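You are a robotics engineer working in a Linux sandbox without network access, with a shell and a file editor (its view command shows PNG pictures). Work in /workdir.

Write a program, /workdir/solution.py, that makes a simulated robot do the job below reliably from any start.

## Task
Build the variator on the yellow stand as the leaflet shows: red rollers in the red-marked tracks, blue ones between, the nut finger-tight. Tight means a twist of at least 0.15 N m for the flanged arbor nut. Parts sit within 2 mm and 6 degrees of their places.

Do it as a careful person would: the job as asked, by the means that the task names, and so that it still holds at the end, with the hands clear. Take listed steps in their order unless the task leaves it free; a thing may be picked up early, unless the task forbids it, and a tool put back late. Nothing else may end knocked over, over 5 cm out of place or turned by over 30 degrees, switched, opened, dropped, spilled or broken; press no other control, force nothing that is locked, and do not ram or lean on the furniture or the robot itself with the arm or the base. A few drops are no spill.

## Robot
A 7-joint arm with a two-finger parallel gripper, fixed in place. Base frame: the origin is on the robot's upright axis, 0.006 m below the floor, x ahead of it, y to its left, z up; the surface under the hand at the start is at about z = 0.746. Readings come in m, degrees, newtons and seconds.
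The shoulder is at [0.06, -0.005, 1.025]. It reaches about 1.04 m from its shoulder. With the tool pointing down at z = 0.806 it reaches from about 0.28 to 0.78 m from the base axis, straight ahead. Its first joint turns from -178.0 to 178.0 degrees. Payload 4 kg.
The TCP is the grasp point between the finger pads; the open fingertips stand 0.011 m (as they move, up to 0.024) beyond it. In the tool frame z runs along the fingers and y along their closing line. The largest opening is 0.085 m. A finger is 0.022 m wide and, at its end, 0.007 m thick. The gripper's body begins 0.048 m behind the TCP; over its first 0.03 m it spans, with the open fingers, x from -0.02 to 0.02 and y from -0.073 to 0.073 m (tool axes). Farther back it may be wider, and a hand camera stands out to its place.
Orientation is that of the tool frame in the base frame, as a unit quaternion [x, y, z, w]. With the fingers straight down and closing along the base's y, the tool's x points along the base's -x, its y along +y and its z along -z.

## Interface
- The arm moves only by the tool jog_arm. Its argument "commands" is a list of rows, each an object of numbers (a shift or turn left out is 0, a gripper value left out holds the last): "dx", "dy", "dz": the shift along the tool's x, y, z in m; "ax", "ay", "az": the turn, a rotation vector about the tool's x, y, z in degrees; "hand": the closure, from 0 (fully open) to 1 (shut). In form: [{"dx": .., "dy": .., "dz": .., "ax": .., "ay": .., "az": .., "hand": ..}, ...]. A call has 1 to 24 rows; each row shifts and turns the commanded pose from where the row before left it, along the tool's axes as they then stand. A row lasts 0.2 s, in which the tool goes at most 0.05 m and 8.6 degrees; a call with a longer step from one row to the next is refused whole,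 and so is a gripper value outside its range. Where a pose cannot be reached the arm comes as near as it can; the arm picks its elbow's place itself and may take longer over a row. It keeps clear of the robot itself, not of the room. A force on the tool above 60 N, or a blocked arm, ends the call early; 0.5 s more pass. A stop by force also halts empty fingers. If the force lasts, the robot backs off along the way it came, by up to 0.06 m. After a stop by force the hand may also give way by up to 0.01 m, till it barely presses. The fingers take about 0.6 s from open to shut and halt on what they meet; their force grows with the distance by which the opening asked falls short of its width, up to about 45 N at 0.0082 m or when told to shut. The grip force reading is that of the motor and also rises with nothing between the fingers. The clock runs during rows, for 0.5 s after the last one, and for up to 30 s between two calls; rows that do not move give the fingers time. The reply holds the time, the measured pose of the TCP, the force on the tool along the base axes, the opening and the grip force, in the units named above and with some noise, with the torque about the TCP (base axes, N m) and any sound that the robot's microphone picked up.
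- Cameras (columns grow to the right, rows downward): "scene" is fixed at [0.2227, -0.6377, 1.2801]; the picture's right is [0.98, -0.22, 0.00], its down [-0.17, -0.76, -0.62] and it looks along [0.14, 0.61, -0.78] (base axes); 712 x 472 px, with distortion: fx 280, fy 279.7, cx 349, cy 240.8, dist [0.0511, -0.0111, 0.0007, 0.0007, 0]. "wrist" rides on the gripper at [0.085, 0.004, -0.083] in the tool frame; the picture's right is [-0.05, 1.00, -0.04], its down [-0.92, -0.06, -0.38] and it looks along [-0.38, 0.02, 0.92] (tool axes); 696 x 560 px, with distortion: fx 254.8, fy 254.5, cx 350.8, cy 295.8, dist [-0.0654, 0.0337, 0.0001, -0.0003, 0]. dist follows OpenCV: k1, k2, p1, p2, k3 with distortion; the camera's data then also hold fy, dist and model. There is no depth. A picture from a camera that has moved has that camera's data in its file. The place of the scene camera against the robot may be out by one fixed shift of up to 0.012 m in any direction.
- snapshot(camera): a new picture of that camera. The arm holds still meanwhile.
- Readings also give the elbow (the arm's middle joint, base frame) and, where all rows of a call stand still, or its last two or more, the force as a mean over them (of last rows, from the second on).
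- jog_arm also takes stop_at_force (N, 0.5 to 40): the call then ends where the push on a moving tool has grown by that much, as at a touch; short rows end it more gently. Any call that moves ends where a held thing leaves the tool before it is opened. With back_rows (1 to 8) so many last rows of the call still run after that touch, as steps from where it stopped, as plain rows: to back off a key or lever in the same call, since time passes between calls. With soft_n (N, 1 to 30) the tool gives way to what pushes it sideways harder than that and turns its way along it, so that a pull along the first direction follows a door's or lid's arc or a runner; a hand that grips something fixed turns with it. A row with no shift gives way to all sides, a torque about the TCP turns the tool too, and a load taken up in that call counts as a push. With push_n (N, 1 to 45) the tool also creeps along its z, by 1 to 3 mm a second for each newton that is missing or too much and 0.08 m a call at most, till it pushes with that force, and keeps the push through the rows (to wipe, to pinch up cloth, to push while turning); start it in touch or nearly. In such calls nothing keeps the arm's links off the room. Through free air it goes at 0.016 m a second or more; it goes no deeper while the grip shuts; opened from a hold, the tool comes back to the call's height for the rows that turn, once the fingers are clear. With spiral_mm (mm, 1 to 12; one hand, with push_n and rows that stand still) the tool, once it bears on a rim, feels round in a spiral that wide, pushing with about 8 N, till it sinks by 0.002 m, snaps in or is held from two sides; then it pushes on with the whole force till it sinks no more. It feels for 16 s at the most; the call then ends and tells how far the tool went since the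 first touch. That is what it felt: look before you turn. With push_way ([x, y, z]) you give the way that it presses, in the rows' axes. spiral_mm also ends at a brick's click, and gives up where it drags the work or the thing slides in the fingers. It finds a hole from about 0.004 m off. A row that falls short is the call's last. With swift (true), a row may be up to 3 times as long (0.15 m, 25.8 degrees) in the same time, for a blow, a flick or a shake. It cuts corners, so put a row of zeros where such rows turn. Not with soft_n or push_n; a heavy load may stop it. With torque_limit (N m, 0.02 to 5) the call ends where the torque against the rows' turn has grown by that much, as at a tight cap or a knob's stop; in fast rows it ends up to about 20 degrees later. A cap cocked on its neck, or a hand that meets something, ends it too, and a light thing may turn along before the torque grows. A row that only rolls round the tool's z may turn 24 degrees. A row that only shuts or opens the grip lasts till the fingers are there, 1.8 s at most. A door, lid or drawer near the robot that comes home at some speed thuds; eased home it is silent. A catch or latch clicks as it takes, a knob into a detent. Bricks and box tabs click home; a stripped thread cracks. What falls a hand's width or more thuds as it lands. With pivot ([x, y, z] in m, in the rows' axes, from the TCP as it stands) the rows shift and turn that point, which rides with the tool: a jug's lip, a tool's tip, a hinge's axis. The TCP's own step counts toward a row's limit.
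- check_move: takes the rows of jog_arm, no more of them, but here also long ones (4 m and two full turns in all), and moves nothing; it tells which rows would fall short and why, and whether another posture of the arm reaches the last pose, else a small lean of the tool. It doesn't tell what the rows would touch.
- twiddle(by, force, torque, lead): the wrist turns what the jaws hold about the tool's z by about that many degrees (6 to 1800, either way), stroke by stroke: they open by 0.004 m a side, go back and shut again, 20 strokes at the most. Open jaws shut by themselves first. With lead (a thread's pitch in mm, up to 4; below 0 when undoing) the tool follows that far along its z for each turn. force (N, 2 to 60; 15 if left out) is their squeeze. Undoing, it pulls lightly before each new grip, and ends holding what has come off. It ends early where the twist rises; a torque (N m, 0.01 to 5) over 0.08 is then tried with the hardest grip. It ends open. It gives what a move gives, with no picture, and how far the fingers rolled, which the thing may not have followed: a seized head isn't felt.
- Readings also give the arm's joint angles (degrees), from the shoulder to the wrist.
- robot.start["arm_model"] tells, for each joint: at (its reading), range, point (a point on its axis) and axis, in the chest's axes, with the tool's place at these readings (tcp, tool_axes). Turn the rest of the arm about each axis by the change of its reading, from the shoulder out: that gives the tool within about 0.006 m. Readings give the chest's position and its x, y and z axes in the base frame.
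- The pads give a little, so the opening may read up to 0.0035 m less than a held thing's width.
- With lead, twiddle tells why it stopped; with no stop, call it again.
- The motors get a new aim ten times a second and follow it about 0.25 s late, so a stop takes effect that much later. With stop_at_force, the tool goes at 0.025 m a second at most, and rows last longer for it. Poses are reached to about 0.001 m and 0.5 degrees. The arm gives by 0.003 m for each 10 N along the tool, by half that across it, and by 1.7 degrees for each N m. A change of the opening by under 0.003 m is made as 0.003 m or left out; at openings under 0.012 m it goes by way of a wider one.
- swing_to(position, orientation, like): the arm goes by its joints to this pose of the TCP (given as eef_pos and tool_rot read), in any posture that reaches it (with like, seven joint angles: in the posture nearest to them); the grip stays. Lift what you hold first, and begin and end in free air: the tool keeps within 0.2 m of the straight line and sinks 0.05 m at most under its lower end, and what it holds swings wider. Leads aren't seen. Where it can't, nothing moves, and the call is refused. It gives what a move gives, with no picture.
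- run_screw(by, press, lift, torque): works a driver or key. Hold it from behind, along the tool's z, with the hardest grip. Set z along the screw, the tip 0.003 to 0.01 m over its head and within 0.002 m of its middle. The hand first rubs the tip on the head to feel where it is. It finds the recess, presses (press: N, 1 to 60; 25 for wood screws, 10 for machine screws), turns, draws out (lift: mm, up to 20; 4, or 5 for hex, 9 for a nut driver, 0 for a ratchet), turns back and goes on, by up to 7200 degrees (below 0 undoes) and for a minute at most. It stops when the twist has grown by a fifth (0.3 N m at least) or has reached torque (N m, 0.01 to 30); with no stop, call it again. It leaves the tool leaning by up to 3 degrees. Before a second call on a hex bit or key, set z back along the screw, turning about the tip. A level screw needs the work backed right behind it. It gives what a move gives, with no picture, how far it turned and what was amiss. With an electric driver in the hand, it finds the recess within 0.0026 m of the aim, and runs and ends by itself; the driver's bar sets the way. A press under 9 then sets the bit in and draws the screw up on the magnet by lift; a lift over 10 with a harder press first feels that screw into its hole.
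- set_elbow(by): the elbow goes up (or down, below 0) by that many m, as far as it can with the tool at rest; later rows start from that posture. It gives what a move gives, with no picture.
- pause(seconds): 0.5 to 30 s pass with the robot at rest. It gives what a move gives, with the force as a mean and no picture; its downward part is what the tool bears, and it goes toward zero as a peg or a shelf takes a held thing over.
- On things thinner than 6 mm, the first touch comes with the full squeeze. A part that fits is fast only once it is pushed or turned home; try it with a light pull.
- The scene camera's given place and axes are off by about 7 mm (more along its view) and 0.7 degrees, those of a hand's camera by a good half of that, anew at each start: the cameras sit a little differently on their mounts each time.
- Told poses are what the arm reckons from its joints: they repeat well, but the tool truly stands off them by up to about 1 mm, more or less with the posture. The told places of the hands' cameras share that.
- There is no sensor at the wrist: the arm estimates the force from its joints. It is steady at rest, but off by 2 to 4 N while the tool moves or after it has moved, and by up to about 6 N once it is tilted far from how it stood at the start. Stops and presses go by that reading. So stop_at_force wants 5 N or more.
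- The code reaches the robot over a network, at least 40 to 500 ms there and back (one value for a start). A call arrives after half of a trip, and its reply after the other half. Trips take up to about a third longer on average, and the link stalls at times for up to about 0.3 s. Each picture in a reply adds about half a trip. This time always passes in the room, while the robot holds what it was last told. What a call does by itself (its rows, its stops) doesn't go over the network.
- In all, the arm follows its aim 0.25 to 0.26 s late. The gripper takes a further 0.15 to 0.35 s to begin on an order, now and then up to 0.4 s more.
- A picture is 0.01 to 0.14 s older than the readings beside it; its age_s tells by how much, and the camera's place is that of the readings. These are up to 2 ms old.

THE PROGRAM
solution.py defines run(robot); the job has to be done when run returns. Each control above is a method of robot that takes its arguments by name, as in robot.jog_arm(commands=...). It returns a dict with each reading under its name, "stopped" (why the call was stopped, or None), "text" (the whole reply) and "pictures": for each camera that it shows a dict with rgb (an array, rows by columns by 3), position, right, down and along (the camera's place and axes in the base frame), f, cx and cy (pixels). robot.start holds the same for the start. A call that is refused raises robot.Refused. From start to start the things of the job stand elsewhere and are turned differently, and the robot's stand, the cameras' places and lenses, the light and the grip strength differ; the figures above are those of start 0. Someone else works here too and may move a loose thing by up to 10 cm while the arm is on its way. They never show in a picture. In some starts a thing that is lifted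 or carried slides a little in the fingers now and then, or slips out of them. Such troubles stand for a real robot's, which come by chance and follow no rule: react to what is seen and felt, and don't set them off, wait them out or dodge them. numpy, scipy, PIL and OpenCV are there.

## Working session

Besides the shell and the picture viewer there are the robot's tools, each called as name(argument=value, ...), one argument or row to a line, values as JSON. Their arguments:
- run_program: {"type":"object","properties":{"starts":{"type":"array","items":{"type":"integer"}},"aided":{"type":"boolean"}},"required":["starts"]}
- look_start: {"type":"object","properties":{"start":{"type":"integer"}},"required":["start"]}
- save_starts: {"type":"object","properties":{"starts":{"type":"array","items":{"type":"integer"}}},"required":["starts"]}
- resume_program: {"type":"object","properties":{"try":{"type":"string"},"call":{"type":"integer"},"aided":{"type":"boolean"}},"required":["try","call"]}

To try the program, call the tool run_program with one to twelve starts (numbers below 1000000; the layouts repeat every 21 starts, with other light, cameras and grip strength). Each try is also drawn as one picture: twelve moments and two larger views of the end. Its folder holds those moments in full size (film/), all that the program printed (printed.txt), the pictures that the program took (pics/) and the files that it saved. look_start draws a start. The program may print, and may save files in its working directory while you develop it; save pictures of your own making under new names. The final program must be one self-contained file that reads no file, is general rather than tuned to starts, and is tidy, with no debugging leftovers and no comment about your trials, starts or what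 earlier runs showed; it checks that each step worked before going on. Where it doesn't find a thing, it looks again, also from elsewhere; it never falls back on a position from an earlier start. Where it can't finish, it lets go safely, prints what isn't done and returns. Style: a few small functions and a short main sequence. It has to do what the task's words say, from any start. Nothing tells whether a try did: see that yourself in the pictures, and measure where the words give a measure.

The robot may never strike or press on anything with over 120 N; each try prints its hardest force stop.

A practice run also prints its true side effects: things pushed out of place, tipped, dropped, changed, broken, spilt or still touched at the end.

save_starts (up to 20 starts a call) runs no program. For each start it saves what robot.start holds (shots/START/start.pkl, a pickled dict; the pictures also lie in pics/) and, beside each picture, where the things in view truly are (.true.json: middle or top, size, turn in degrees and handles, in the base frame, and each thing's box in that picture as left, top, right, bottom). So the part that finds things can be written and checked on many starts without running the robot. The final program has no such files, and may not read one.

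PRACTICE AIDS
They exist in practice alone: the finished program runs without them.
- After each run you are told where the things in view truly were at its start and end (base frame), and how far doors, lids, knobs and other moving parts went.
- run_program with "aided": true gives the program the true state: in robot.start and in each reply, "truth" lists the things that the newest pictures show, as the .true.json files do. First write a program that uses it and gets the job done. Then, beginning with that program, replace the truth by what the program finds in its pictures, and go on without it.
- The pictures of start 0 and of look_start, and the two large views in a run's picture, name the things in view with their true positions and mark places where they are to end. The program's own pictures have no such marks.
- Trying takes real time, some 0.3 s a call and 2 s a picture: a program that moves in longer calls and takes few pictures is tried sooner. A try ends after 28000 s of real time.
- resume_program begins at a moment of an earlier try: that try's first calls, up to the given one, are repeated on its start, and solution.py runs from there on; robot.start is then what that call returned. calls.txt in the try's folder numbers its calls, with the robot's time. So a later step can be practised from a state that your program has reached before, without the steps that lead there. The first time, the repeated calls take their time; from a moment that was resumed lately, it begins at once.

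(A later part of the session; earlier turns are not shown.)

```bash
cd /workdir && ls && wc -l src/* dev/* && cat src/a_geo.py src/b_shapes.py
```

```text
dev
pics
runs
shots
solution.py
src
start0
tmp
   79 src/a_geo.py
  126 src/b_shapes.py
  164 src/c_vision.py
   84 src/d_arm.py
   34 src/e_eye.py
   40 dev/ba.py
  100 dev/base.py
   29 dev/ex1.py
   29 dev/ex2.py
   15 dev/ex3.py
  101 dev/ex4.py
   23 dev/lib.py
   33 dev/log.py
    5 dev/mk.py
   41 dev/rz.py
   16 dev/show.py
  147 dev/truth.pkl
 1066 total
"""Builds the scooter variator on its stand, guided by the wrist camera and by touch.

Lengths are in mm and angles in degrees; a pose is a 4 x 4 matrix in the base frame.
"""
from collections import namedtuple
from functools import lru_cache

import cv2
import numpy as np
from scipy.spatial.transform import Rotation

X, Y, Z = np.eye(3)


class Trouble(Exception):
    """A step did not work."""


# ---------------------------------------------------------------- geometry

def shift(x=0.0, y=0.0, z=0.0):
    pose = np.eye(4)
    pose[:3, 3] = x, y, z
    return pose


def turn(vector):
    pose = np.eye(4)
    pose[:3, :3] = cv2.Rodrigues(np.radians(np.asarray(vector, float)))[0]
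    return pose


def nudged(pose, by=(0, 0, 0), about=(0, 0, 0)):
    """The pose shifted, and turned about its own origin, along the base axes."""
    result = turn(about) @ pose
    result[:3, 3] = pose[:3, 3] + by
    return result


def carry(pose, points):
    return np.asarray(points, float) @ pose[:3, :3].T + pose[:3, 3]


def difference(goal, pose):
    """The shift and the turn, along the base axes, that lead from pose to goal."""
    rotation = Rotation.from_matrix(goal[:3, :3] @ pose[:3, :3].T)
    return goal[:3, 3] - pose[:3, 3], rotation.as_rotvec(degrees=True)


def length(vector):
    return np.linalg.norm(vector, axis=-1)


def unit(vector):
    return vector / np.maximum(length(vector), 1e-9)[..., None]


def heading(vector):
    return np.degrees(np.arctan2(vector[1], vector[0]))


def wrapped(angle, period=360):
    return (angle + period / 2) % period - period / 2


def lean(axis):
    """The shortest turn that takes the upright to this axis."""
    return unit(np.cross(Z, axis)) * np.degrees(np.arccos(np.clip(axis[2], -1, 1)))


def lattice(*axes):
    return np.stack(np.meshgrid(*axes, indexing="ij"), -1).astype(float)


def around(centre, radius, step, heights):
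    """A grid of points about a place, at each of these heights."""
    span = np.arange(-(radius // step), radius // step + 1) * step
    return lattice(centre[0] + span, centre[1] + span, heights)


# ---------------------------------------------------------------- shapes

Prism = namedtuple("Prism", "outline low high bore", defaults=[0])
Thing = namedtuple("Thing", "shape pose score", defaults=[0.0])


def circle(radius, corners=40):
    angles = np.arange(corners) * 2 * np.pi / corners
    return radius * np.c_[np.cos(angles), np.sin(angles)]


def box(x0, x1, y0, y1):
    return np.array([[x0, y0], [x1, y0], [x1, y1], [x0, y1]], float)


def spun(outline, angle):
    return outline @ turn(angle * Z)[:2, :2].T


def prism_edges(outline, low, high, spacing):
    """Points on a prism's edges: place, direction, and the normals of the two faces there."""
    corners = np.c_[outline, np.zeros(len(outline))]
    sides = np.roll(corners, -1, 0) - corners
    normals = np.cross(unit(sides), Z)

    def spread(extent):
        count = max(1, round(extent / spacing))
        return (np.arange(count) + 0.5) / count

    for corner, side, normal, before in zip(corners, sides, normals, np.roll(normals, 1, 0)):
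        for share in spread(length(side)):
            yield corner + share * side + high * Z, unit(side), normal, Z
            yield corner + share * side + low * Z, unit(side), normal, -Z
        for share in spread(high - low) if high - low > spacing else ():
            yield corner + (low + share * (high - low)) * Z, Z, normal, before


class Shape:
    """A solid made of upright prisms, with its origin in the middle of its foot."""

    def __init__(self, prisms, size=1.0):
        self.prisms = [Prism(*(size * np.asarray(value) for value in p)) for p in prisms]
        corners = np.array([(*xy, z) for p in self.prisms for xy in p.outline for z in p[1:3]])
        self.low, self.high = corners.min(0), corners.max(0)
        self.radius, self.height = length(corners[:, :2]).max(), self.high[2]
        self.cell = 0.4 if self.radius < 20 else 1.0
        self.origin = self.low - 2 * self.cell
        self.solid = np.zeros(((self.high - self.origin) / self.cell + 3).astype(int), bool)
        edges = []
        for prism in self.prisms:
            outlines = [prism.outline] + ([circle(prism.bore)[::-1]] if prism.bore else [])
            for outline in outlines:
                edges += prism_edges(outline, prism.low, prism.high, 4 * self.cell)
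            self.fill(outlines, prism.low, prism.high)
        self.points, self.directions, self.left, self.right = np.array(edges).swapaxes(0, 1)
        self.sharp = (self.left * self.right).sum(1) < 0.8

    def fill(self, outlines, low, high):
        layer = np.zeros(self.solid.shape[:2], np.uint8)
        cells = [(o - self.origin[:2])[:, ::-1] / self.cell for o in outlines]
        cv2.fillPoly(layer, [c.round().astype(np.int32) for c in cells], 1)
        core = cv2.erode(layer, np.ones((3, 3), np.uint8)) > 0
        first, last = np.round((np.array([low, high]) - self.origin[2]) / self.cell).astype(int)
        self.solid[:, :, first + 1:max(last, first + 2)] |= core[:, :, None]

    def contains(self, points):
        cells = np.round((points - self.origin) / self.cell).astype(int)
        cells = np.clip(cells, 0, np.array(self.solid.shape) - 1)
        return self.solid[cells[..., 0], cells[..., 1], cells[..., 2]]

    def hides(self, points, eye):
        """Whether the solid stands between each point and the eye."""
        rays = unit(eye - points) + 1e-9
        walls = (np.array([self.low, self.high])[:, None] - points) / rays
        enter, leave = np.maximum(walls.min(0).max(1), 0), walls.max(0).min(1)
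        hidden = enter < leave
        steps = np.linspace(enter[hidden], leave[hidden], 60)[..., None]
        hidden[hidden] = self.contains(points[hidden] + steps * rays[hidden]).any(0)
        return hidden


def fingertip(opening):
    """How far the fingertips stand beyond the TCP at this opening."""
    return np.sqrt(57.5 ** 2 - (opening / 2 - 5.6) ** 2) - 32.8


def finger_pads(opening):
    tip, inner = fingertip(opening), opening / 2
    return [Prism(spun(box(-11, 11, inner + y0, inner + y1), angle), tip - 37.5, tip - 2)
            for angle in (0, 180) for y0, y1 in ((0, 1.3), (1.3, 6.5))]


@lru_cache
def hand(opening):
    """The room that the gripper takes up, in the tool frame."""
    tip, inner = fingertip(opening), opening / 2
    finger = [(box(-13, 13, inner - 1.5, inner + 9), tip - 39, tip + 1.5),
              (box(-10, 10, inner + 2, inner + 17), tip - 36, tip - 8),
              (box(-22, 22, min(inner - 2, 14), inner + 34), tip - 66, tip - 36)]
    return Shape([Prism(spun(outline, angle), low, high)
                  for outline, low, high in finger for angle in (0, 180)]
                 + [Prism(box(-22, 22, -75, 75), -90, -46)])


STAND = [Prism(box(-70, 70, -65, 65), 0, 12), Prism(circle(16), 12, 29.5),
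         Prism(circle(6.5), 30, 106.5), Prism(circle(5.85), 106.5, 121.5)]
FINNED = [Prism(circle(56, 80), 7.5, 9.7, 6.8), Prism(circle(14.8), 20.5, 29, 6.8)]
SHIM = [Prism(circle(16), 0, 1.2, 7.6)]
BOSS = [Prism(circle(12), 0, 39, 7.5)]
MOVABLE = [Prism(circle(17.5), 8, 36.3, 13.6), Prism(circle(13.6), 0, 36.3, 12.3),
           Prism(circle(56, 60), 11.4, 13.4, 48.3), Prism(circle(51.3, 60), 13.4, 24, 48.3),
           *(Prism(spun(box(43, 51, -2.4, 2.4), angle), 14, 39.2) for angle in (0, 120, 240)),
           *(Prism(spun(box(17, 47, y, y + 2.2), angle), 11, 20.3)
             for angle in range(30, 360, 60) for y in (-9.8, 7.6))]
ROLLER = [Prism(circle(8.8), 0, 14, 5.5)]
NOTCHED = np.vstack([box(39.3, 51.6, -6.4, 6.4)[[1, 0, 3, 2]], circle(52, 72)[2:23]])
RAMP = [Prism(np.vstack([spun(NOTCHED, angle) for angle in (0, 120, 240)]), 0, 2.8),
        Prism(circle(21), 2.8, 10), Prism(circle(20.9), 10, 12.8, 7.4)]
GUIDE = [Prism(np.array([[-5.7, -w], [5.7, -w], [5.7, -2.8], [-2.6, -2.8],
                         [-2.6, 2.8], [5.7, 2.8], [5.7, w], [-5.7, w]]), low, high)
         for w, low, high in ((6, 0, 4), (8, 4, 14))]
COLLAR = [Prism(circle(13), 0, 12, 7.5)]
WASHER = [Prism(circle(14), 0, 2, 6.6)]
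NUT = [Prism(circle(12.2), 0, 1.8, 6.1), Prism(circle(10.9, 6), 1.8, 12.8, 6.1)]
```

```bash
cd /workdir && cat src/c_vision.py src/d_arm.py src/e_eye.py
```

```text
# ---------------------------------------------------------------- pictures

def camera_pose(picture):
    pose = shift(*np.multiply(picture["position"], 1000))
    axes = np.array([picture["right"], picture["down"], picture["along"]]).T
    pose[:3, :3] = Rotation.from_matrix(axes).as_matrix()
    return pose


def sample(image, pixels):
    """The image's values at these pixels, zero outside it."""
    flat = np.asarray(pixels, np.float32).reshape(-1, 2)
    rows = np.resize(flat, (len(flat) // 256 + 1, 256, 2))
    values = cv2.remap(image, rows, None, cv2.INTER_LINEAR).reshape(-1, *image.shape[2:])
    return values[:len(flat)].reshape(np.shape(pixels)[:-1] + image.shape[2:])


class View:
    """A picture with its camera's pose, its edges and the known things that block it."""

    def __init__(self, picture, pose, blockers=()):
        self.pose, self.blockers = pose, list(blockers)
        self.focal = np.array([picture["f"], picture.get("fy", picture["f"])])
        self.centre = np.array([picture["cx"], picture["cy"]])
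        self.distortion = picture.get("dist", np.zeros(5))
        self.rgb = picture["rgb"].astype(np.float32)
        soft = cv2.GaussianBlur(16 * np.sqrt(self.rgb + 4), (0, 0), 0.7)
        self.dx, self.dy = cv2.Scharr(soft, -1, 1, 0) / 32, cv2.Scharr(soft, -1, 0, 1) / 32
        xx, yy, xy = ((a * b).sum(2) for a, b in
                      ((self.dx, self.dx), (self.dy, self.dy), (self.dx, self.dy)))
        self.grain = 3 * np.sqrt(np.quantile(xx + yy, 0.3)) + 2
        slant = np.dstack([xx - yy, 2 * xy]) / (xx + yy + self.grain ** 2)[..., None]
        self.slant = slant.astype(np.float32)

    def pixels(self, points):
        local = (points - self.pose[:3, 3]) @ self.pose[:3, :3]
        flat = local[..., :2] / np.maximum(local[..., 2:], 1)
        k1, k2, p1, p2, k3 = self.distortion
        r2 = np.minimum((flat ** 2).sum(-1, keepdims=True), 4)
        bent = flat * (1 + r2 * (k1 + r2 * (k2 + r2 * k3)) + 2 * flat @ [[p2], [p1]])
        return (bent + r2 * [p2, p1]) * self.focal + self.centre

    def shows(self, points, blockers=()):
        """Whether each point is in the picture, and behind no blocker."""
        pixels, eye = self.pixels(points), self.pose[:3, 3]
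        shown = ((pixels > 3) & (pixels < np.array(self.rgb.shape[1::-1]) - 4)).all(-1)
        shown &= unit(points - eye) @ self.pose[:3, 2] > 0.55
        for thing in (*blockers, *self.blockers):
            back = np.linalg.inv(thing.pose)
            shown[shown] = ~thing.shape.hides(carry(back, points[shown]), carry(back, eye))
        return shown

    def visible_edges(self, thing):
        """The numbers of the thing's edge points that this view should show."""
        shape = thing.shape
        rays = carry(np.linalg.inv(thing.pose), self.pose[:3, 3]) - shape.points
        left, right = (rays * shape.left).sum(1) > 0, (rays * shape.right).sum(1) > 0
        edges = np.flatnonzero(np.where(shape.sharp, left | right, left != right))
        return edges[self.shows(carry(thing.pose, shape.points[edges]), [thing])]

    def trace(self, thing, edges):
        """The pixels of these edge points, and the edges' normals in the picture."""
        points = thing.shape.points[edges]
        ends = np.array([points, points + thing.shape.directions[edges] / 10])
        pixels, ahead = self.pixels(carry(thing.pose, ends))
        return pixels, unit(ahead - pixels)[:, ::-1] * [1, -1]

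    def agreement(self, pixels, normals):
        """Near 1 where the picture has an edge with that normal, 0 on average elsewhere."""
        nx, ny = normals.T
        return (sample(self.slant, pixels) * np.c_[nx * nx - ny * ny, 2 * nx * ny]).sum(-1)

    def snap_to_edges(self, pixels, normals, reach):
        """The nearby edge along each normal, and how clear it is."""
        steps = np.arange(-2 * reach - 1, 2 * reach + 1.1, 0.5)
        line = pixels[:, None] + steps[:, None] * normals[:, None]
        nx, ny = normals.T[..., None, None]
        slope = length(sample(self.dx, line) * nx + sample(self.dy, line) * ny)
        before, here, after = slope[:, :-4], slope[:, 2:-2], slope[:, 4:]
        peaks = (here >= slope[:, 1:-3]) & (here > slope[:, 3:-1])
        merit = peaks * np.sqrt(here) * np.exp(-0.5 * (steps[2:-2] / reach) ** 2)
        best = np.arange(len(pixels)), merit.argmax(1)
        bend = np.maximum(2 * here - before - after, 1e-3)[best]
        offset = steps[2:-2][best[1]] + np.clip((after - before)[best] / bend / 2, -0.5, 0.5)
        clarity = peaks[best] * here[best] ** 2 / (here[best] ** 2 + self.grain ** 2)
        return pixels + offset[:, None] * normals, clarity


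def fit(scene, spread, reaches=(3, 2, 1.5, 1, 1)):
    """The numbers for which scene(numbers), a list of (view, thing), lies on the pictures' edges.

    spread tells how far from zero each number may be expected to lie.
    """
    numbers, spread = np.zeros(len(spread)), np.asarray(spread, float)
    for reach in reaches:
        matches = []
        for view, thing in scene(numbers * spread):
            edges = view.visible_edges(thing)
            pixels, normals = view.trace(thing, edges)
            matches.append((edges, normals, *view.snap_to_edges(pixels, normals, reach)))

        def misses(trial):
            return np.concatenate([
                ((view.pixels(carry(thing.pose, thing.shape.points[edges])) - found) * normals).sum(1)
                for (view, thing), (edges, normals, found, _) in zip(scene(trial * spread), matches)])

        clarity = np.concatenate([match[3] for match in matches])
        miss, prior = misses(numbers), np.eye(len(numbers))
        slopes = np.array([(misses(numbers + 0.01 * row) - miss) / 0.01 for row in prior])
        step = np.zeros_like(numbers)
        for _ in range(5):
            weighted = slopes * clarity / (1 + ((miss + step @ slopes) / (0.5 * reach)) ** 2)
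            step = -np.linalg.solve(weighted @ slopes.T + prior, weighted @ miss + numbers)
        numbers = numbers + step
    return numbers * spread


def likeness(thing, views):
    """How well the pictures show the thing's edges where they belong, up to 1."""
    votes = np.concatenate([v.agreement(*v.trace(thing, v.visible_edges(thing))) for v in views])
    return votes.sum() / (len(votes) + 10)


def refined(thing, views, spread=(3, 3, 3, 5, 5, 10), axes=np.eye(4)):
    """The thing fitted to the pictures; spread is its freedom along and about these axes."""
    def moved(numbers):
        by, about = numbers.reshape(2, 3) @ axes[:3, :3].T
        return Thing(thing.shape, nudged(thing.pose, by, about))

    result = moved(fit(lambda numbers: [(view, moved(numbers)) for view in views], spread))
    return result._replace(score=likeness(result, views))


def search(shape, views, spots, attitudes):
    """For each spot, the best likeness of the shape there and the attitude that gives it."""
    votes = np.zeros((len(attitudes), len(spots)))
    counts = np.full_like(votes, 30)
    _, patches = np.unique((spots[:, :2] - spots[:, :2].min(0)) // 45 @ [1, 1000], return_inverse=True)
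    for patch in range(patches.max() + 1):
        chosen = np.flatnonzero(patches == patch)
        centre = spots[chosen].mean(0)
        for view in views:
            offsets = (view.pixels(spots[chosen]) - view.pixels(centre))[:, None]
            for row, attitude in enumerate(attitudes):
                thing = Thing(shape, shift(*centre) @ attitude)
                edges = view.visible_edges(thing)
                pixels, normals = view.trace(thing, edges[::len(edges) // 70 + 1])
                if len(pixels):
                    votes[row, chosen] += view.agreement(pixels + offsets, normals).sum(1)
                    counts[row, chosen] += len(pixels)
    scores = votes / counts
    return scores.max(0), scores.argmax(0)


def candidates(shape, views, spots, attitudes, count=1, apart=8):
    """The likeliest poses of the shape among these spots and attitudes, the best first."""
    spots = spots.reshape(-1, 3)
    scores, choices = search(shape, views, spots, attitudes)
    for _ in range(count):
        best = scores.argmax()
        yield Thing(shape, shift(*spots[best]) @ attitudes[choices[best]], scores[best])
        scores[length(spots - spots[best]) < apart] = -1


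# ---------------------------------------------------------------- the arm

def downward(yaw):
    """The tool pointing down, with its camera on the side of this heading."""
    return turn(yaw * Z) @ turn(180 * X)


class Arm:
    """The robot's controls in poses and mm. aim is the commanded pose, pose the measured one."""

    def __init__(self, robot):
        self.robot = robot
        model = robot.start["arm_model"]
        base, shoulder, _, elbow, _, wrist, _ = np.multiply(model["point"], 1000)
        self.shoulder = np.multiply(robot.start["chest position"], 1000) + [*base[:2], shoulder[2]]
        self.links = length(np.diff([shoulder, elbow, wrist, np.multiply(model["tcp"], 1000)], axis=0))
        self.read(robot.start)

    def read(self, reply):
        self.pose = self.aim = shift(*np.multiply(reply["eef_pos"], 1000))
        self.pose[:3, :3] = Rotation.from_quat(reply["tool_rot"]).as_matrix()
        self.force, self.opening = np.array(reply["contact_force"]), reply["opening"] * 1000
        return reply

    def outward(self, point):
        return unit((point - self.shoulder) * [1, 1, 0])

    def posture(self, pose):
        """The joint angles for this pose with the elbow up, or None if it is out of reach."""
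        upper, fore, last = self.links
        wrist = carry(pose, -last * Z) - self.shoulder
        bend = (wrist @ wrist - upper ** 2 - fore ** 2) / (2 * upper * fore)
        if not -0.75 < bend < 0.95:
            return None
        elbow = np.arccos(bend)
        lift = (np.arctan2(length(wrist[:2]), wrist[2])
                - np.arctan2(fore * np.sin(elbow), upper + fore * bend))
        lift, elbow = np.degrees([lift, elbow])
        forearm = turn(heading(wrist) * Z) @ turn((lift + elbow) * Y)
        roll, pitch, spin = Rotation.from_matrix((forearm.T @ pose)[:3, :3]).as_euler("ZYZ", True)
        return [heading(wrist), lift, 0, elbow, -roll, pitch, wrapped(180 - spin)]

    def swing(self, goal):
        """Go through free air by the joints."""
        joints = self.posture(goal)
        if joints is None:
            raise Trouble("a place is out of reach")
        self.read(self.robot.swing_to(
            position=(goal[:3, 3] / 1000).tolist(), like=np.clip(joints, -170, 170).tolist(),
            orientation=Rotation.from_matrix(goal[:3, :3]).as_quat().tolist()))

    def move(self, *goals, speed=150, **options):
        """Go in straight lines through the goals. False if something stopped the arm."""
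        rows, here = [], self.aim
        for goal in goals:
            by, about = difference(goal, here)
            count = int(max(length(by) / (0.2 * speed), length(about) / 8)) + 1
            for _ in range(count):
                step = np.array([by / 1000, about]) @ here[:3, :3] / count
                rows.append(dict(zip(("dx", "dy", "dz", "ax", "ay", "az"), step.ravel().tolist())))
                here = nudged(here, by / count, about / count)
        for first in range(0, len(rows), 24):
            if self.read(self.robot.jog_arm(commands=rows[first:first + 24], **options))["stopped"]:
                return False
        self.aim = here
        return True

    def settle(self, goal):
        """Reach the goal closely. The arm skips tiny moves, so each correction goes by a detour."""
        for _ in range(4):
            by, about = difference(goal, self.pose)
            if length(by * [1, 1, 0.5]) < 0.2 and length(about) < 0.3:
                break
            aim = nudged(self.aim, by, about)
            self.move(nudged(aim, 3 * Z, 1.5 * Z), aim)
        self.aim = self.pose

    def grip(self, opening):
        """Drive the fingers to this opening, or against what lies between them."""
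        aim = self.aim
        self.read(self.robot.jog_arm(commands=[{"hand": float(np.clip(1 - opening / 85, 0, 1))}]))
        self.aim = aim


# ---------------------------------------------------------------- the wrist camera

FINGER_STRIPS = [Prism(box(10.9, 11, y, y + 5.2), -26.3, 7.5) for y in (43.9, -49.1)]


class Eye:
    """The wrist camera. told is its place on the tool as given, mount as calibrated."""

    def __init__(self, arm):
        self.arm = arm
        self.told = self.mount = np.linalg.inv(arm.pose) @ camera_pose(self.picture())

    def picture(self):
        return self.arm.robot.snapshot(camera="wrist")["pictures"]["wrist"]

    def look(self):
        """A new view, which also holds the tool's pose at that moment."""
        picture = self.picture()
        tool = camera_pose(picture) @ np.linalg.inv(self.told)
        view = View(picture, tool @ self.mount, [Thing(hand(round(self.arm.opening)), tool)])
        view.tool = tool
        return view

    def vantage(self, target, distance, yaw=0, tilt=0):
        """A tool pose that shows the target; yaw and tilt count from the way out from the robot."""
        out = self.arm.outward(target)
        for angle in range(tilt, 70, 3):
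            pose = turn(angle * np.cross(out, Z)) @ downward(heading(out) + yaw)
            pose[:3, 3] = target - carry(pose, self.mount[:3, 3] + distance * unit(Z - 0.25 * X))
            if self.arm.posture(pose):
                break
        return pose
```

```bash
cd /workdir && cat dev/log.py dev/ex4.py dev/mk.py dev/lib.py dev/show.py tmp/det.py; ls runs
```

```text
# ---- development logging
import pickle as _pk
np.set_printoptions(precision=2,suppress=True,linewidth=200)
_LOG=open('log.txt','w')
_N=[0,0]
def log(*a): print(f'[{_N[0]}]',*a,file=_LOG,flush=True)
def fmt(T,ref=None):
    if ref is not None: T=np.linalg.inv(ref)@T
    ax=T[:3,2]*np.sign(T[2,2]+1e-9)
    return f"{T[:3,3]} lean{lean(ax)[:2].round(1)} yaw{heading(T[:3,0]):.1f}"
class Spy:
    def __init__(s,r): s.r=r; s.start=r.start; s.Refused=r.Refused; s.truth={}
    def __getattr__(s,name):
        def call(**k):
            rep=getattr(s.r,name)(**k); _N[0]+=1; s.last=rep
            for t in rep.get('truth') or []: s.truth[(t['name'],tuple(t['centre']))]=t
            if name!='snapshot':
                o={a:b for a,b in k.items() if a not in('commands','position','orientation','like')}
                known=('time','eef_pos','tool_rot','contact_force','moment','opening','finger_force','joint','elbow','chest')
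                extra=[l for l in rep['text'].split('\n') if not l.startswith(known)]
                log('   ',name,len(k.get('commands',[])),o or '',(np.array(rep['eef_pos'])*1000).round(1),'F',rep['contact_force'],'M',rep['moment'],'w',round(rep['opening']*1000,1),rep['finger_force'],'q37',rep['joint angles'][2::4],'t',rep['time'],extra or '')
            return rep
        return call
_look=Eye.look
_pic=Eye.picture
def _picture(self):
    self._p=_pic(self); return self._p
def _looked(self,*a,**k):
    v=_look(self,*a,**k); v.n=_N[0]
    _pk.dump(dict(self._p,tool=v.tool,mount=self.mount,told=self.told,opening=self.arm.opening,armpose=self.arm.pose),open(f'v{_N[0]:03d}.pkl','wb'))
    return v
Eye.look=_looked; Eye.picture=_picture

def rough_stand(views):
    grid=lattice(np.arange(-300,900,4),np.arange(-900,900,4),[757])[:,:,0]
    best=[]
    for v in views:
        rgb=sample(v.rgb,v.pixels(grid))
        yel=(np.minimum(rgb[...,0],1.4*rgb[...,1])-rgb[...,2])/(rgb.max(2)+40)
        best.append(cv2.blur(yel,(31,31))-0.7*cv2.blur(yel,(61,61)))
    return grid.reshape(-1,3)[np.max(best,0).argmax()]

def setup(robot):
    arm=Arm(robot); eye=Eye(arm)
    S=rough_stand([View(p,camera_pose(p)) for p in robot.start['pictures'].values()])
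    arm.swing(eye.vantage(S,340)); views=[eye.look()]; S=rough_stand(views)
    st=next(candidates(Shape(STAND,.96),views,around(S,20,2,np.arange(722,772,8)),[turn((heading(arm.outward(S))-a)*Z) for a in range(0,180,3)]))
    S=st.pose[:3,3]; S[2]=746
    out=arm.outward(S); side=np.cross(Z,out)
    poses=[shift(*S+180*Z)@downward(heading(out)+a) for a in (-120,120,0)]
    poses+=[eye.vantage(S+u*side+v*out,330,0,12) for u,v in [(180,50),(380,20),(360,-140),(140,-130),(-120,-130),(-320,-100),(-320,80),(-140,80)]]
    errs=[]
    for p in poses:
        arm.swing(p); views.append(eye.look()); errs.append(np.r_[difference(np.linalg.inv(views[-1].tool)@arm.pose,np.eye(4))])
    fix=nudged(np.eye(4),*np.mean(errs,0).reshape(2,3)); log('told fix',np.mean(errs,0),np.std(errs,0))
    eye.told=np.linalg.inv(fix)@eye.told
    for v in views: v.tool=v.tool@fix
    fv=View(dict(eye._p,rgb=np.mean([v.rgb for v in views],0)),eye.mount); strips=Thing(Shape(FINGER_STRIPS),np.eye(4))
    mount,pose=eye.mount,st.pose
    for used,nf,reach in ((4,0,(14,12,10,8,6,5,4,3,2)),(99,0,(6,5,4,3,2,1.5)),(99,10,(3,2,1.5,1,1))):
        def state(n): return nudged(mount,n[:3],n[3:6]),nudged(pose,n[6:9],n[9]*Z)@np.diag([1+n[10]]*3+[1])
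        def scene(n):
            fv.pose,t=state(n)
            for w in views: w.pose=w.tool@fv.pose
            return [(w,Thing(st.shape,t)) for w in views[:used]]+[(fv,strips)]*nf
        n=fit(scene,[5,5,5,.5,.5,.5,5,5,8,3,.04],reach); scene(n); mount,pose=state(n)
        log('cal',np.r_[difference(mount,eye.told)],pose[:3,3],.96*pose[2,2],likeness(Thing(st.shape,pose),views),likeness(strips,[fv]))
    eye.mount=mount; k=.96*pose[2,2]; pose[:3,:3]/=pose[2,2]
    stand=Thing(Shape(STAND,k),pose)
    _pk.dump((eye.told,mount,pose,k,robot.truth),open('cal.pkl','wb'))
    return arm,eye,stand,k

inv=np.linalg.inv
def run(robot):
    robot=Spy(robot)
    if RESUME:
        arm=Arm(robot); eye=Eye(arm); eye.told,eye.mount,pose,k,robot.truth=_pk.loads(RESUME); stand=Thing(Shape(STAND,k),pose)
    else: arm,eye,stand,k=setup(robot)
    truth=list(robot.truth.values())
    table=stand.pose[2,3]; high=table+215
    def at_height(T,z): return nudged(T,(z-T[2,3])*Z)
    def travel(T):
        if arm.pose[2,3]<high-5: arm.move(at_height(arm.aim,high))
        arm.swing(at_height(T,high)); arm.move(T)
    def pick(name,idx,prisms,width,tipz,yawf,roller=False):
        t=[t for t in truth if t['name'].startswith(name)][idx]; sh=Shape(prisms,k); width*=k
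        pose=shift(*np.array(t['centre'])*1000)@turn(t['yaw']*Z)@(turn(90*X) if roller else np.eye(4))@shift(0,0,-sh.height/2)
        th=Thing(sh,pose)
        def grasp(th):
            c=carry(th.pose,[0,0,sh.height/2])+tipz*k*Z if roller else carry(th.pose,[0,0,tipz*k])
            out=heading(arm.outward(c))
            return shift(*c)@downward(yawf(th.pose,out))@shift(0,0,-fingertip(width))
        G=grasp(th)
        travel(G@shift(-35,0,-55)); arm.grip(width+9); v1=eye.look()
        arm.move(G@shift(0,0,-22)); v2=eye.look()
        f=refined(th,[v1,v2]); log(name,'found',fmt(f.pose,th.pose),round(f.score,2),'v',v1.n,v2.n)
        G=grasp(f)
        arm.settle(G@shift(0,0,-22)); arm.move(G,speed=25,stop_at_force=8)
        log('at grasp',fmt(arm.pose,G))
        arm.grip(width-9); held=inv(arm.pose)@f.pose
        log('width',width,arm.opening)
        return Thing(sh,held),width
    def place(held,width,seat,entry,target,spread,round_=True,yaw=None,press=1.0):
        # seat(target)-> part pose ; entry: height over seat where it first meets
        def tool_for(held,P):
            if not round_: return P@inv(held.pose)
            T=downward(yaw); ax=(T@held.pose)[:3,2]; T=turn(-lean(ax))@T
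            T[:3,3]=P[:3,3]-(T@held.pose)[:3,3]; return T
        T=nudged(tool_for(held,seat(target,held)),(entry+6)*Z)
        travel(T); v=eye.look()
        h=refined(Thing(held.shape,v.tool@held.pose),[v],spread,v.tool); v.blockers.append(h)
        tg=refined(target,[v],(2,2,.1,.01,.01,2))
        log('in hand',fmt(inv(v.tool)@h.pose),'was',fmt(held.pose),round(h.score,2),'target',fmt(tg.pose,target.pose),round(tg.score,2),'v',v.n)
        _pk.dump((h.pose,tg.pose),open(f'fit{v.n:03d}.pkl','wb'))
        held=Thing(held.shape,inv(v.tool)@h.pose)
        T=tool_for(held,seat(tg,held))
        arm.settle(nudged(T,(entry+4)*Z))
        ok=arm.move(nudged(T,-press*Z),speed=18,stop_at_force=10)
        log('down',ok,fmt(arm.pose,T)); v=eye.look()
        if arm.pose[2,3]>T[2,3]+2:
            rep=arm.read(robot.jog_arm(commands=[{}]*4,push_n=10,spiral_mm=3)); log('spiral',fmt(arm.pose,T))
            ok=arm.move(at_height(arm.pose,T[2,3]-1),speed=18,stop_at_force=10); log('down',ok,fmt(arm.pose,T))
        if press<0 and round_: return
        guess=Thing(held.shape,arm.pose@held.pose)
        arm.grip(width+5); arm.move(nudged(arm.aim,30*Z)); v1=eye.look()
        arm.move(at_height(arm.aim,table+165)); arm.move(arm.aim@shift(-60,0,0)); v2=eye.look()
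        f=refined(guess,[v1,v2]); log('placed',fmt(f.pose,stand.pose),'z/k',(f.pose[2,3]-table)/k,round(f.score,2),'v',v1.n,v2.n)
        return f
    out=heading(arm.outward(stand.pose[:3,3]))
    on=lambda z:(lambda t,h:t.pose@shift(0,0,z*k))
    free=lambda P,o:o
    RS=(1,1,.2,1,2,.01)
    exec(STEPS)
import sys,glob
s=''.join(open(f).read() for f in sorted(glob.glob('src/[a-e]_*.py')))+open('dev/log.py').read()+open('dev/ex4.py').read()
s+='RESUME=%r\n'%(open(sys.argv[1]+'/cal.pkl','rb').read() if len(sys.argv)>1 else None)
s=s.replace('    exec(STEPS)\n',''.join('    '+l for l in sys.stdin))
open('solution.py','w').write(s)
import glob,pickle,sys,time
for f in sorted(glob.glob('/workdir/src/*.py')): exec(compile(open(f).read(),f,'exec'))
np.set_printoptions(precision=2,suppress=True,linewidth=200)
def old(f):
    p=pickle.load(open(f,'rb')); T=shift(*p['tcp']*1000); T[:3,:3]=p['R']; return p,T
def overlay(view,things,k=4,pad=25,size=None,label=None,centre=None):
    if not isinstance(things,list): things=[things]
    px=[view.trace(t,view.visible_edges(t))[0] for t in things]
    a=view.pixels(carry(things[0].pose,things[0].shape.points))
    c=(a.min(0)+a.max(0))/2; r=min(300,(a.max(0)-a.min(0)).max()/2+pad)
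    if size: k=size/(2*r)
    n=int(round(2*r*k))
    M=np.array([[k,0,-(c[0]-r)*k],[0,k,-(c[1]-r)*k]])
    im=cv2.warpAffine(view.rgb,M,(n,n),flags=cv2.INTER_CUBIC).clip(0,255).astype(np.uint8)[:,:,::-1].copy()
    for p,col in zip(px,[(0,255,0),(255,0,255),(0,255,255),(255,255,0)]*9):
        for q in p@M[:,:2].T+M[:,2]: cv2.circle(im,(int(q[0]*16),int(q[1]*16)),14,col,-1,cv2.LINE_AA,4)
    if label: cv2.putText(im,label,(3,14),0,.45,(0,0,255),1)
    return im
def montage(ims,cols,out='/workdir/tmp/a.png'):
    H=max(i.shape[0] for i in ims);W=max(i.shape[1] for i in ims)
    ims=[np.pad(i,((0,H-i.shape[0]),(0,W-i.shape[1]),(0,0))) for i in ims]
    while len(ims)%cols: ims.append(np.zeros_like(ims[0]))
    cv2.imwrite(out,np.vstack([np.hstack(ims[i:i+cols]) for i in range(0,len(ims),cols)]))
import sys,pickle,cv2,numpy as np
# usage: show.py out cols scale x0,y0,x1,y1 files...
out,cols,sc,box=sys.argv[1],int(sys.argv[2]),float(sys.argv[3]),sys.argv[4]
ims=[]
for f in sys.argv[5:]:
    im=pickle.load(open(f,'rb'))['rgb'][:,:,::-1] if f.endswith('pkl') else cv2.imread(f)
    if box!='-':
        x0,y0,x1,y1=map(int,box.strip('r').split(',')); im=im[y0:y1,x0:x1]
    if box.endswith('r'): im=im[::-1,::-1]
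    im=cv2.resize(im,None,fx=sc,fy=sc,interpolation=cv2.INTER_CUBIC if sc>1 else cv2.INTER_AREA)
    cv2.putText(im,f.split('/')[-1][:-4],(4,16),0,0.5,(0,0,255),1)
    ims.append(im)
H=max(i.shape[0] for i in ims);W=max(i.shape[1] for i in ims)
ims=[np.pad(i,((0,H-i.shape[0]),(0,W-i.shape[1]),(0,0))) for i in ims]
while len(ims)%cols: ims.append(np.zeros_like(ims[0]))
cv2.imwrite(out,np.vstack([np.hstack(ims[i:i+cols]) for i in range(0,len(ims),cols)]))
exec(open('dev/lib.py').read())
TR=pickle.load(open('dev/truth.pkl','rb'))
def busy(v):
    b=lambda im: cv2.GaussianBlur(im,(0,0),7)
    return b(length(v.slant))-length(b(v.slant))
def tint(w):
    return lambda v: cv2.GaussianBlur(np.clip((v.rgb@np.float32(w))/(v.rgb.sum(2)+30)*8-1,0,1),(0,0),3)
UP=[np.eye(4)]
spins=lambda step,per:[turn(a*Z) for a in np.arange(0,per,step)]
ims=[]
for s in (6,7,4):
    told,mount,st=pickle.load(open(f'tmp/cal{s}.pkl','rb')); k=.96*st[2,2]; table=st[2,3]
    V=[]
    for n in ['c0']+[f's{i}' for i in range(8)]:
        p,_=old(f'runs/008_start{s}/{n}.pkl'); T=camera_pose(p)@np.linalg.inv(told); V.append(View(p,T@mount,[Thing(hand(85),T)]))
    lying=[a@shift(0,7*k,8.8*k)@turn(90*X) for a in spins(15,180)]
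    P={'finned':(FINNED,UP,busy,(0,4,9)),'brass':(SHIM,UP,busy,(18,)),'long':(BOSS,UP,busy,(0,9)),'movable':(MOVABLE,spins(6,120),busy,(0,9)),'red':(ROLLER,lying+UP,tint([1,-2,1]),(0,9)),'blue':(ROLLER,lying+UP,tint([0,-1,1]),(0,9)),'notched':(RAMP,spins(10,120),busy,(19,)),'slide':(GUIDE,spins(15,360),busy,(0,9)),'short':(COLLAR,UP,busy,(0,9)),'arbor':(WASHER,UP,busy,(18,)),'flanged':(NUT,spins(15,60),busy,(0,9))}
    az=heading(st[:3,3]-[60,0,0])
    grid=carry(shift(*st[:3,3])@turn(az*Z),lattice(np.arange(-280,260,1.5),np.arange(-450,580,1.5),[0]))[:,:,0]
    cues={}
    for name,(pr,att,cue,hs) in P.items():
        t0=time.time(); sh=Shape(pr,k)
        key=(cue,sh.height>25)
        if key not in cues:
            g=grid[::2,::2]+(40 if key[1] else 17)*Z; num=0;den=0.3
            for v in V:
                m=v.shows(g[::4,::4]); m=cv2.resize(m.astype(np.float32),g.shape[1::-1])>.99; num=num+m*sample(cue(v),v.pixels(g)); den=den+m
            cues[key]=cv2.resize(num/den,grid.shape[1::-1])
            if key==(busy,False): ims.append(cv2.applyColorMap((cues[key][::-1,::-1]*600).clip(0,255).astype(np.uint8),cv2.COLORMAP_JET))
        keep=grid[cues[key]>(0.08 if cue is busy else 0.3)]
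        spots=np.concatenate([keep+h*k*Z for h in hs])
        C=list(candidates(sh,V,spots,att,6,12))
        out=[]
        for c in C:
            f=refined(c,V); ctr=carry(f.pose,[0,0,sh.height/2])
            t=min(TR[s],key=lambda t:length(np.array(t['centre'])*1000-ctr)); d=np.array(t['centre'])*1000-ctr
            out.append(f"{c.score:.2f}>{f.score:.2f}"+(f" {t['name'][:3]}{length(d):.1f}" if length(d)<15 else ''))
        print(s,name,len(spots),f'{time.time()-t0:.0f}s',' | '.join(out),flush=True)
montage(ims,2)
002_start1
003_start0
004_start6
005_start6
007_start6
007_start7
008_start4
008_start6
008_start7
009_start6
010_start0
```

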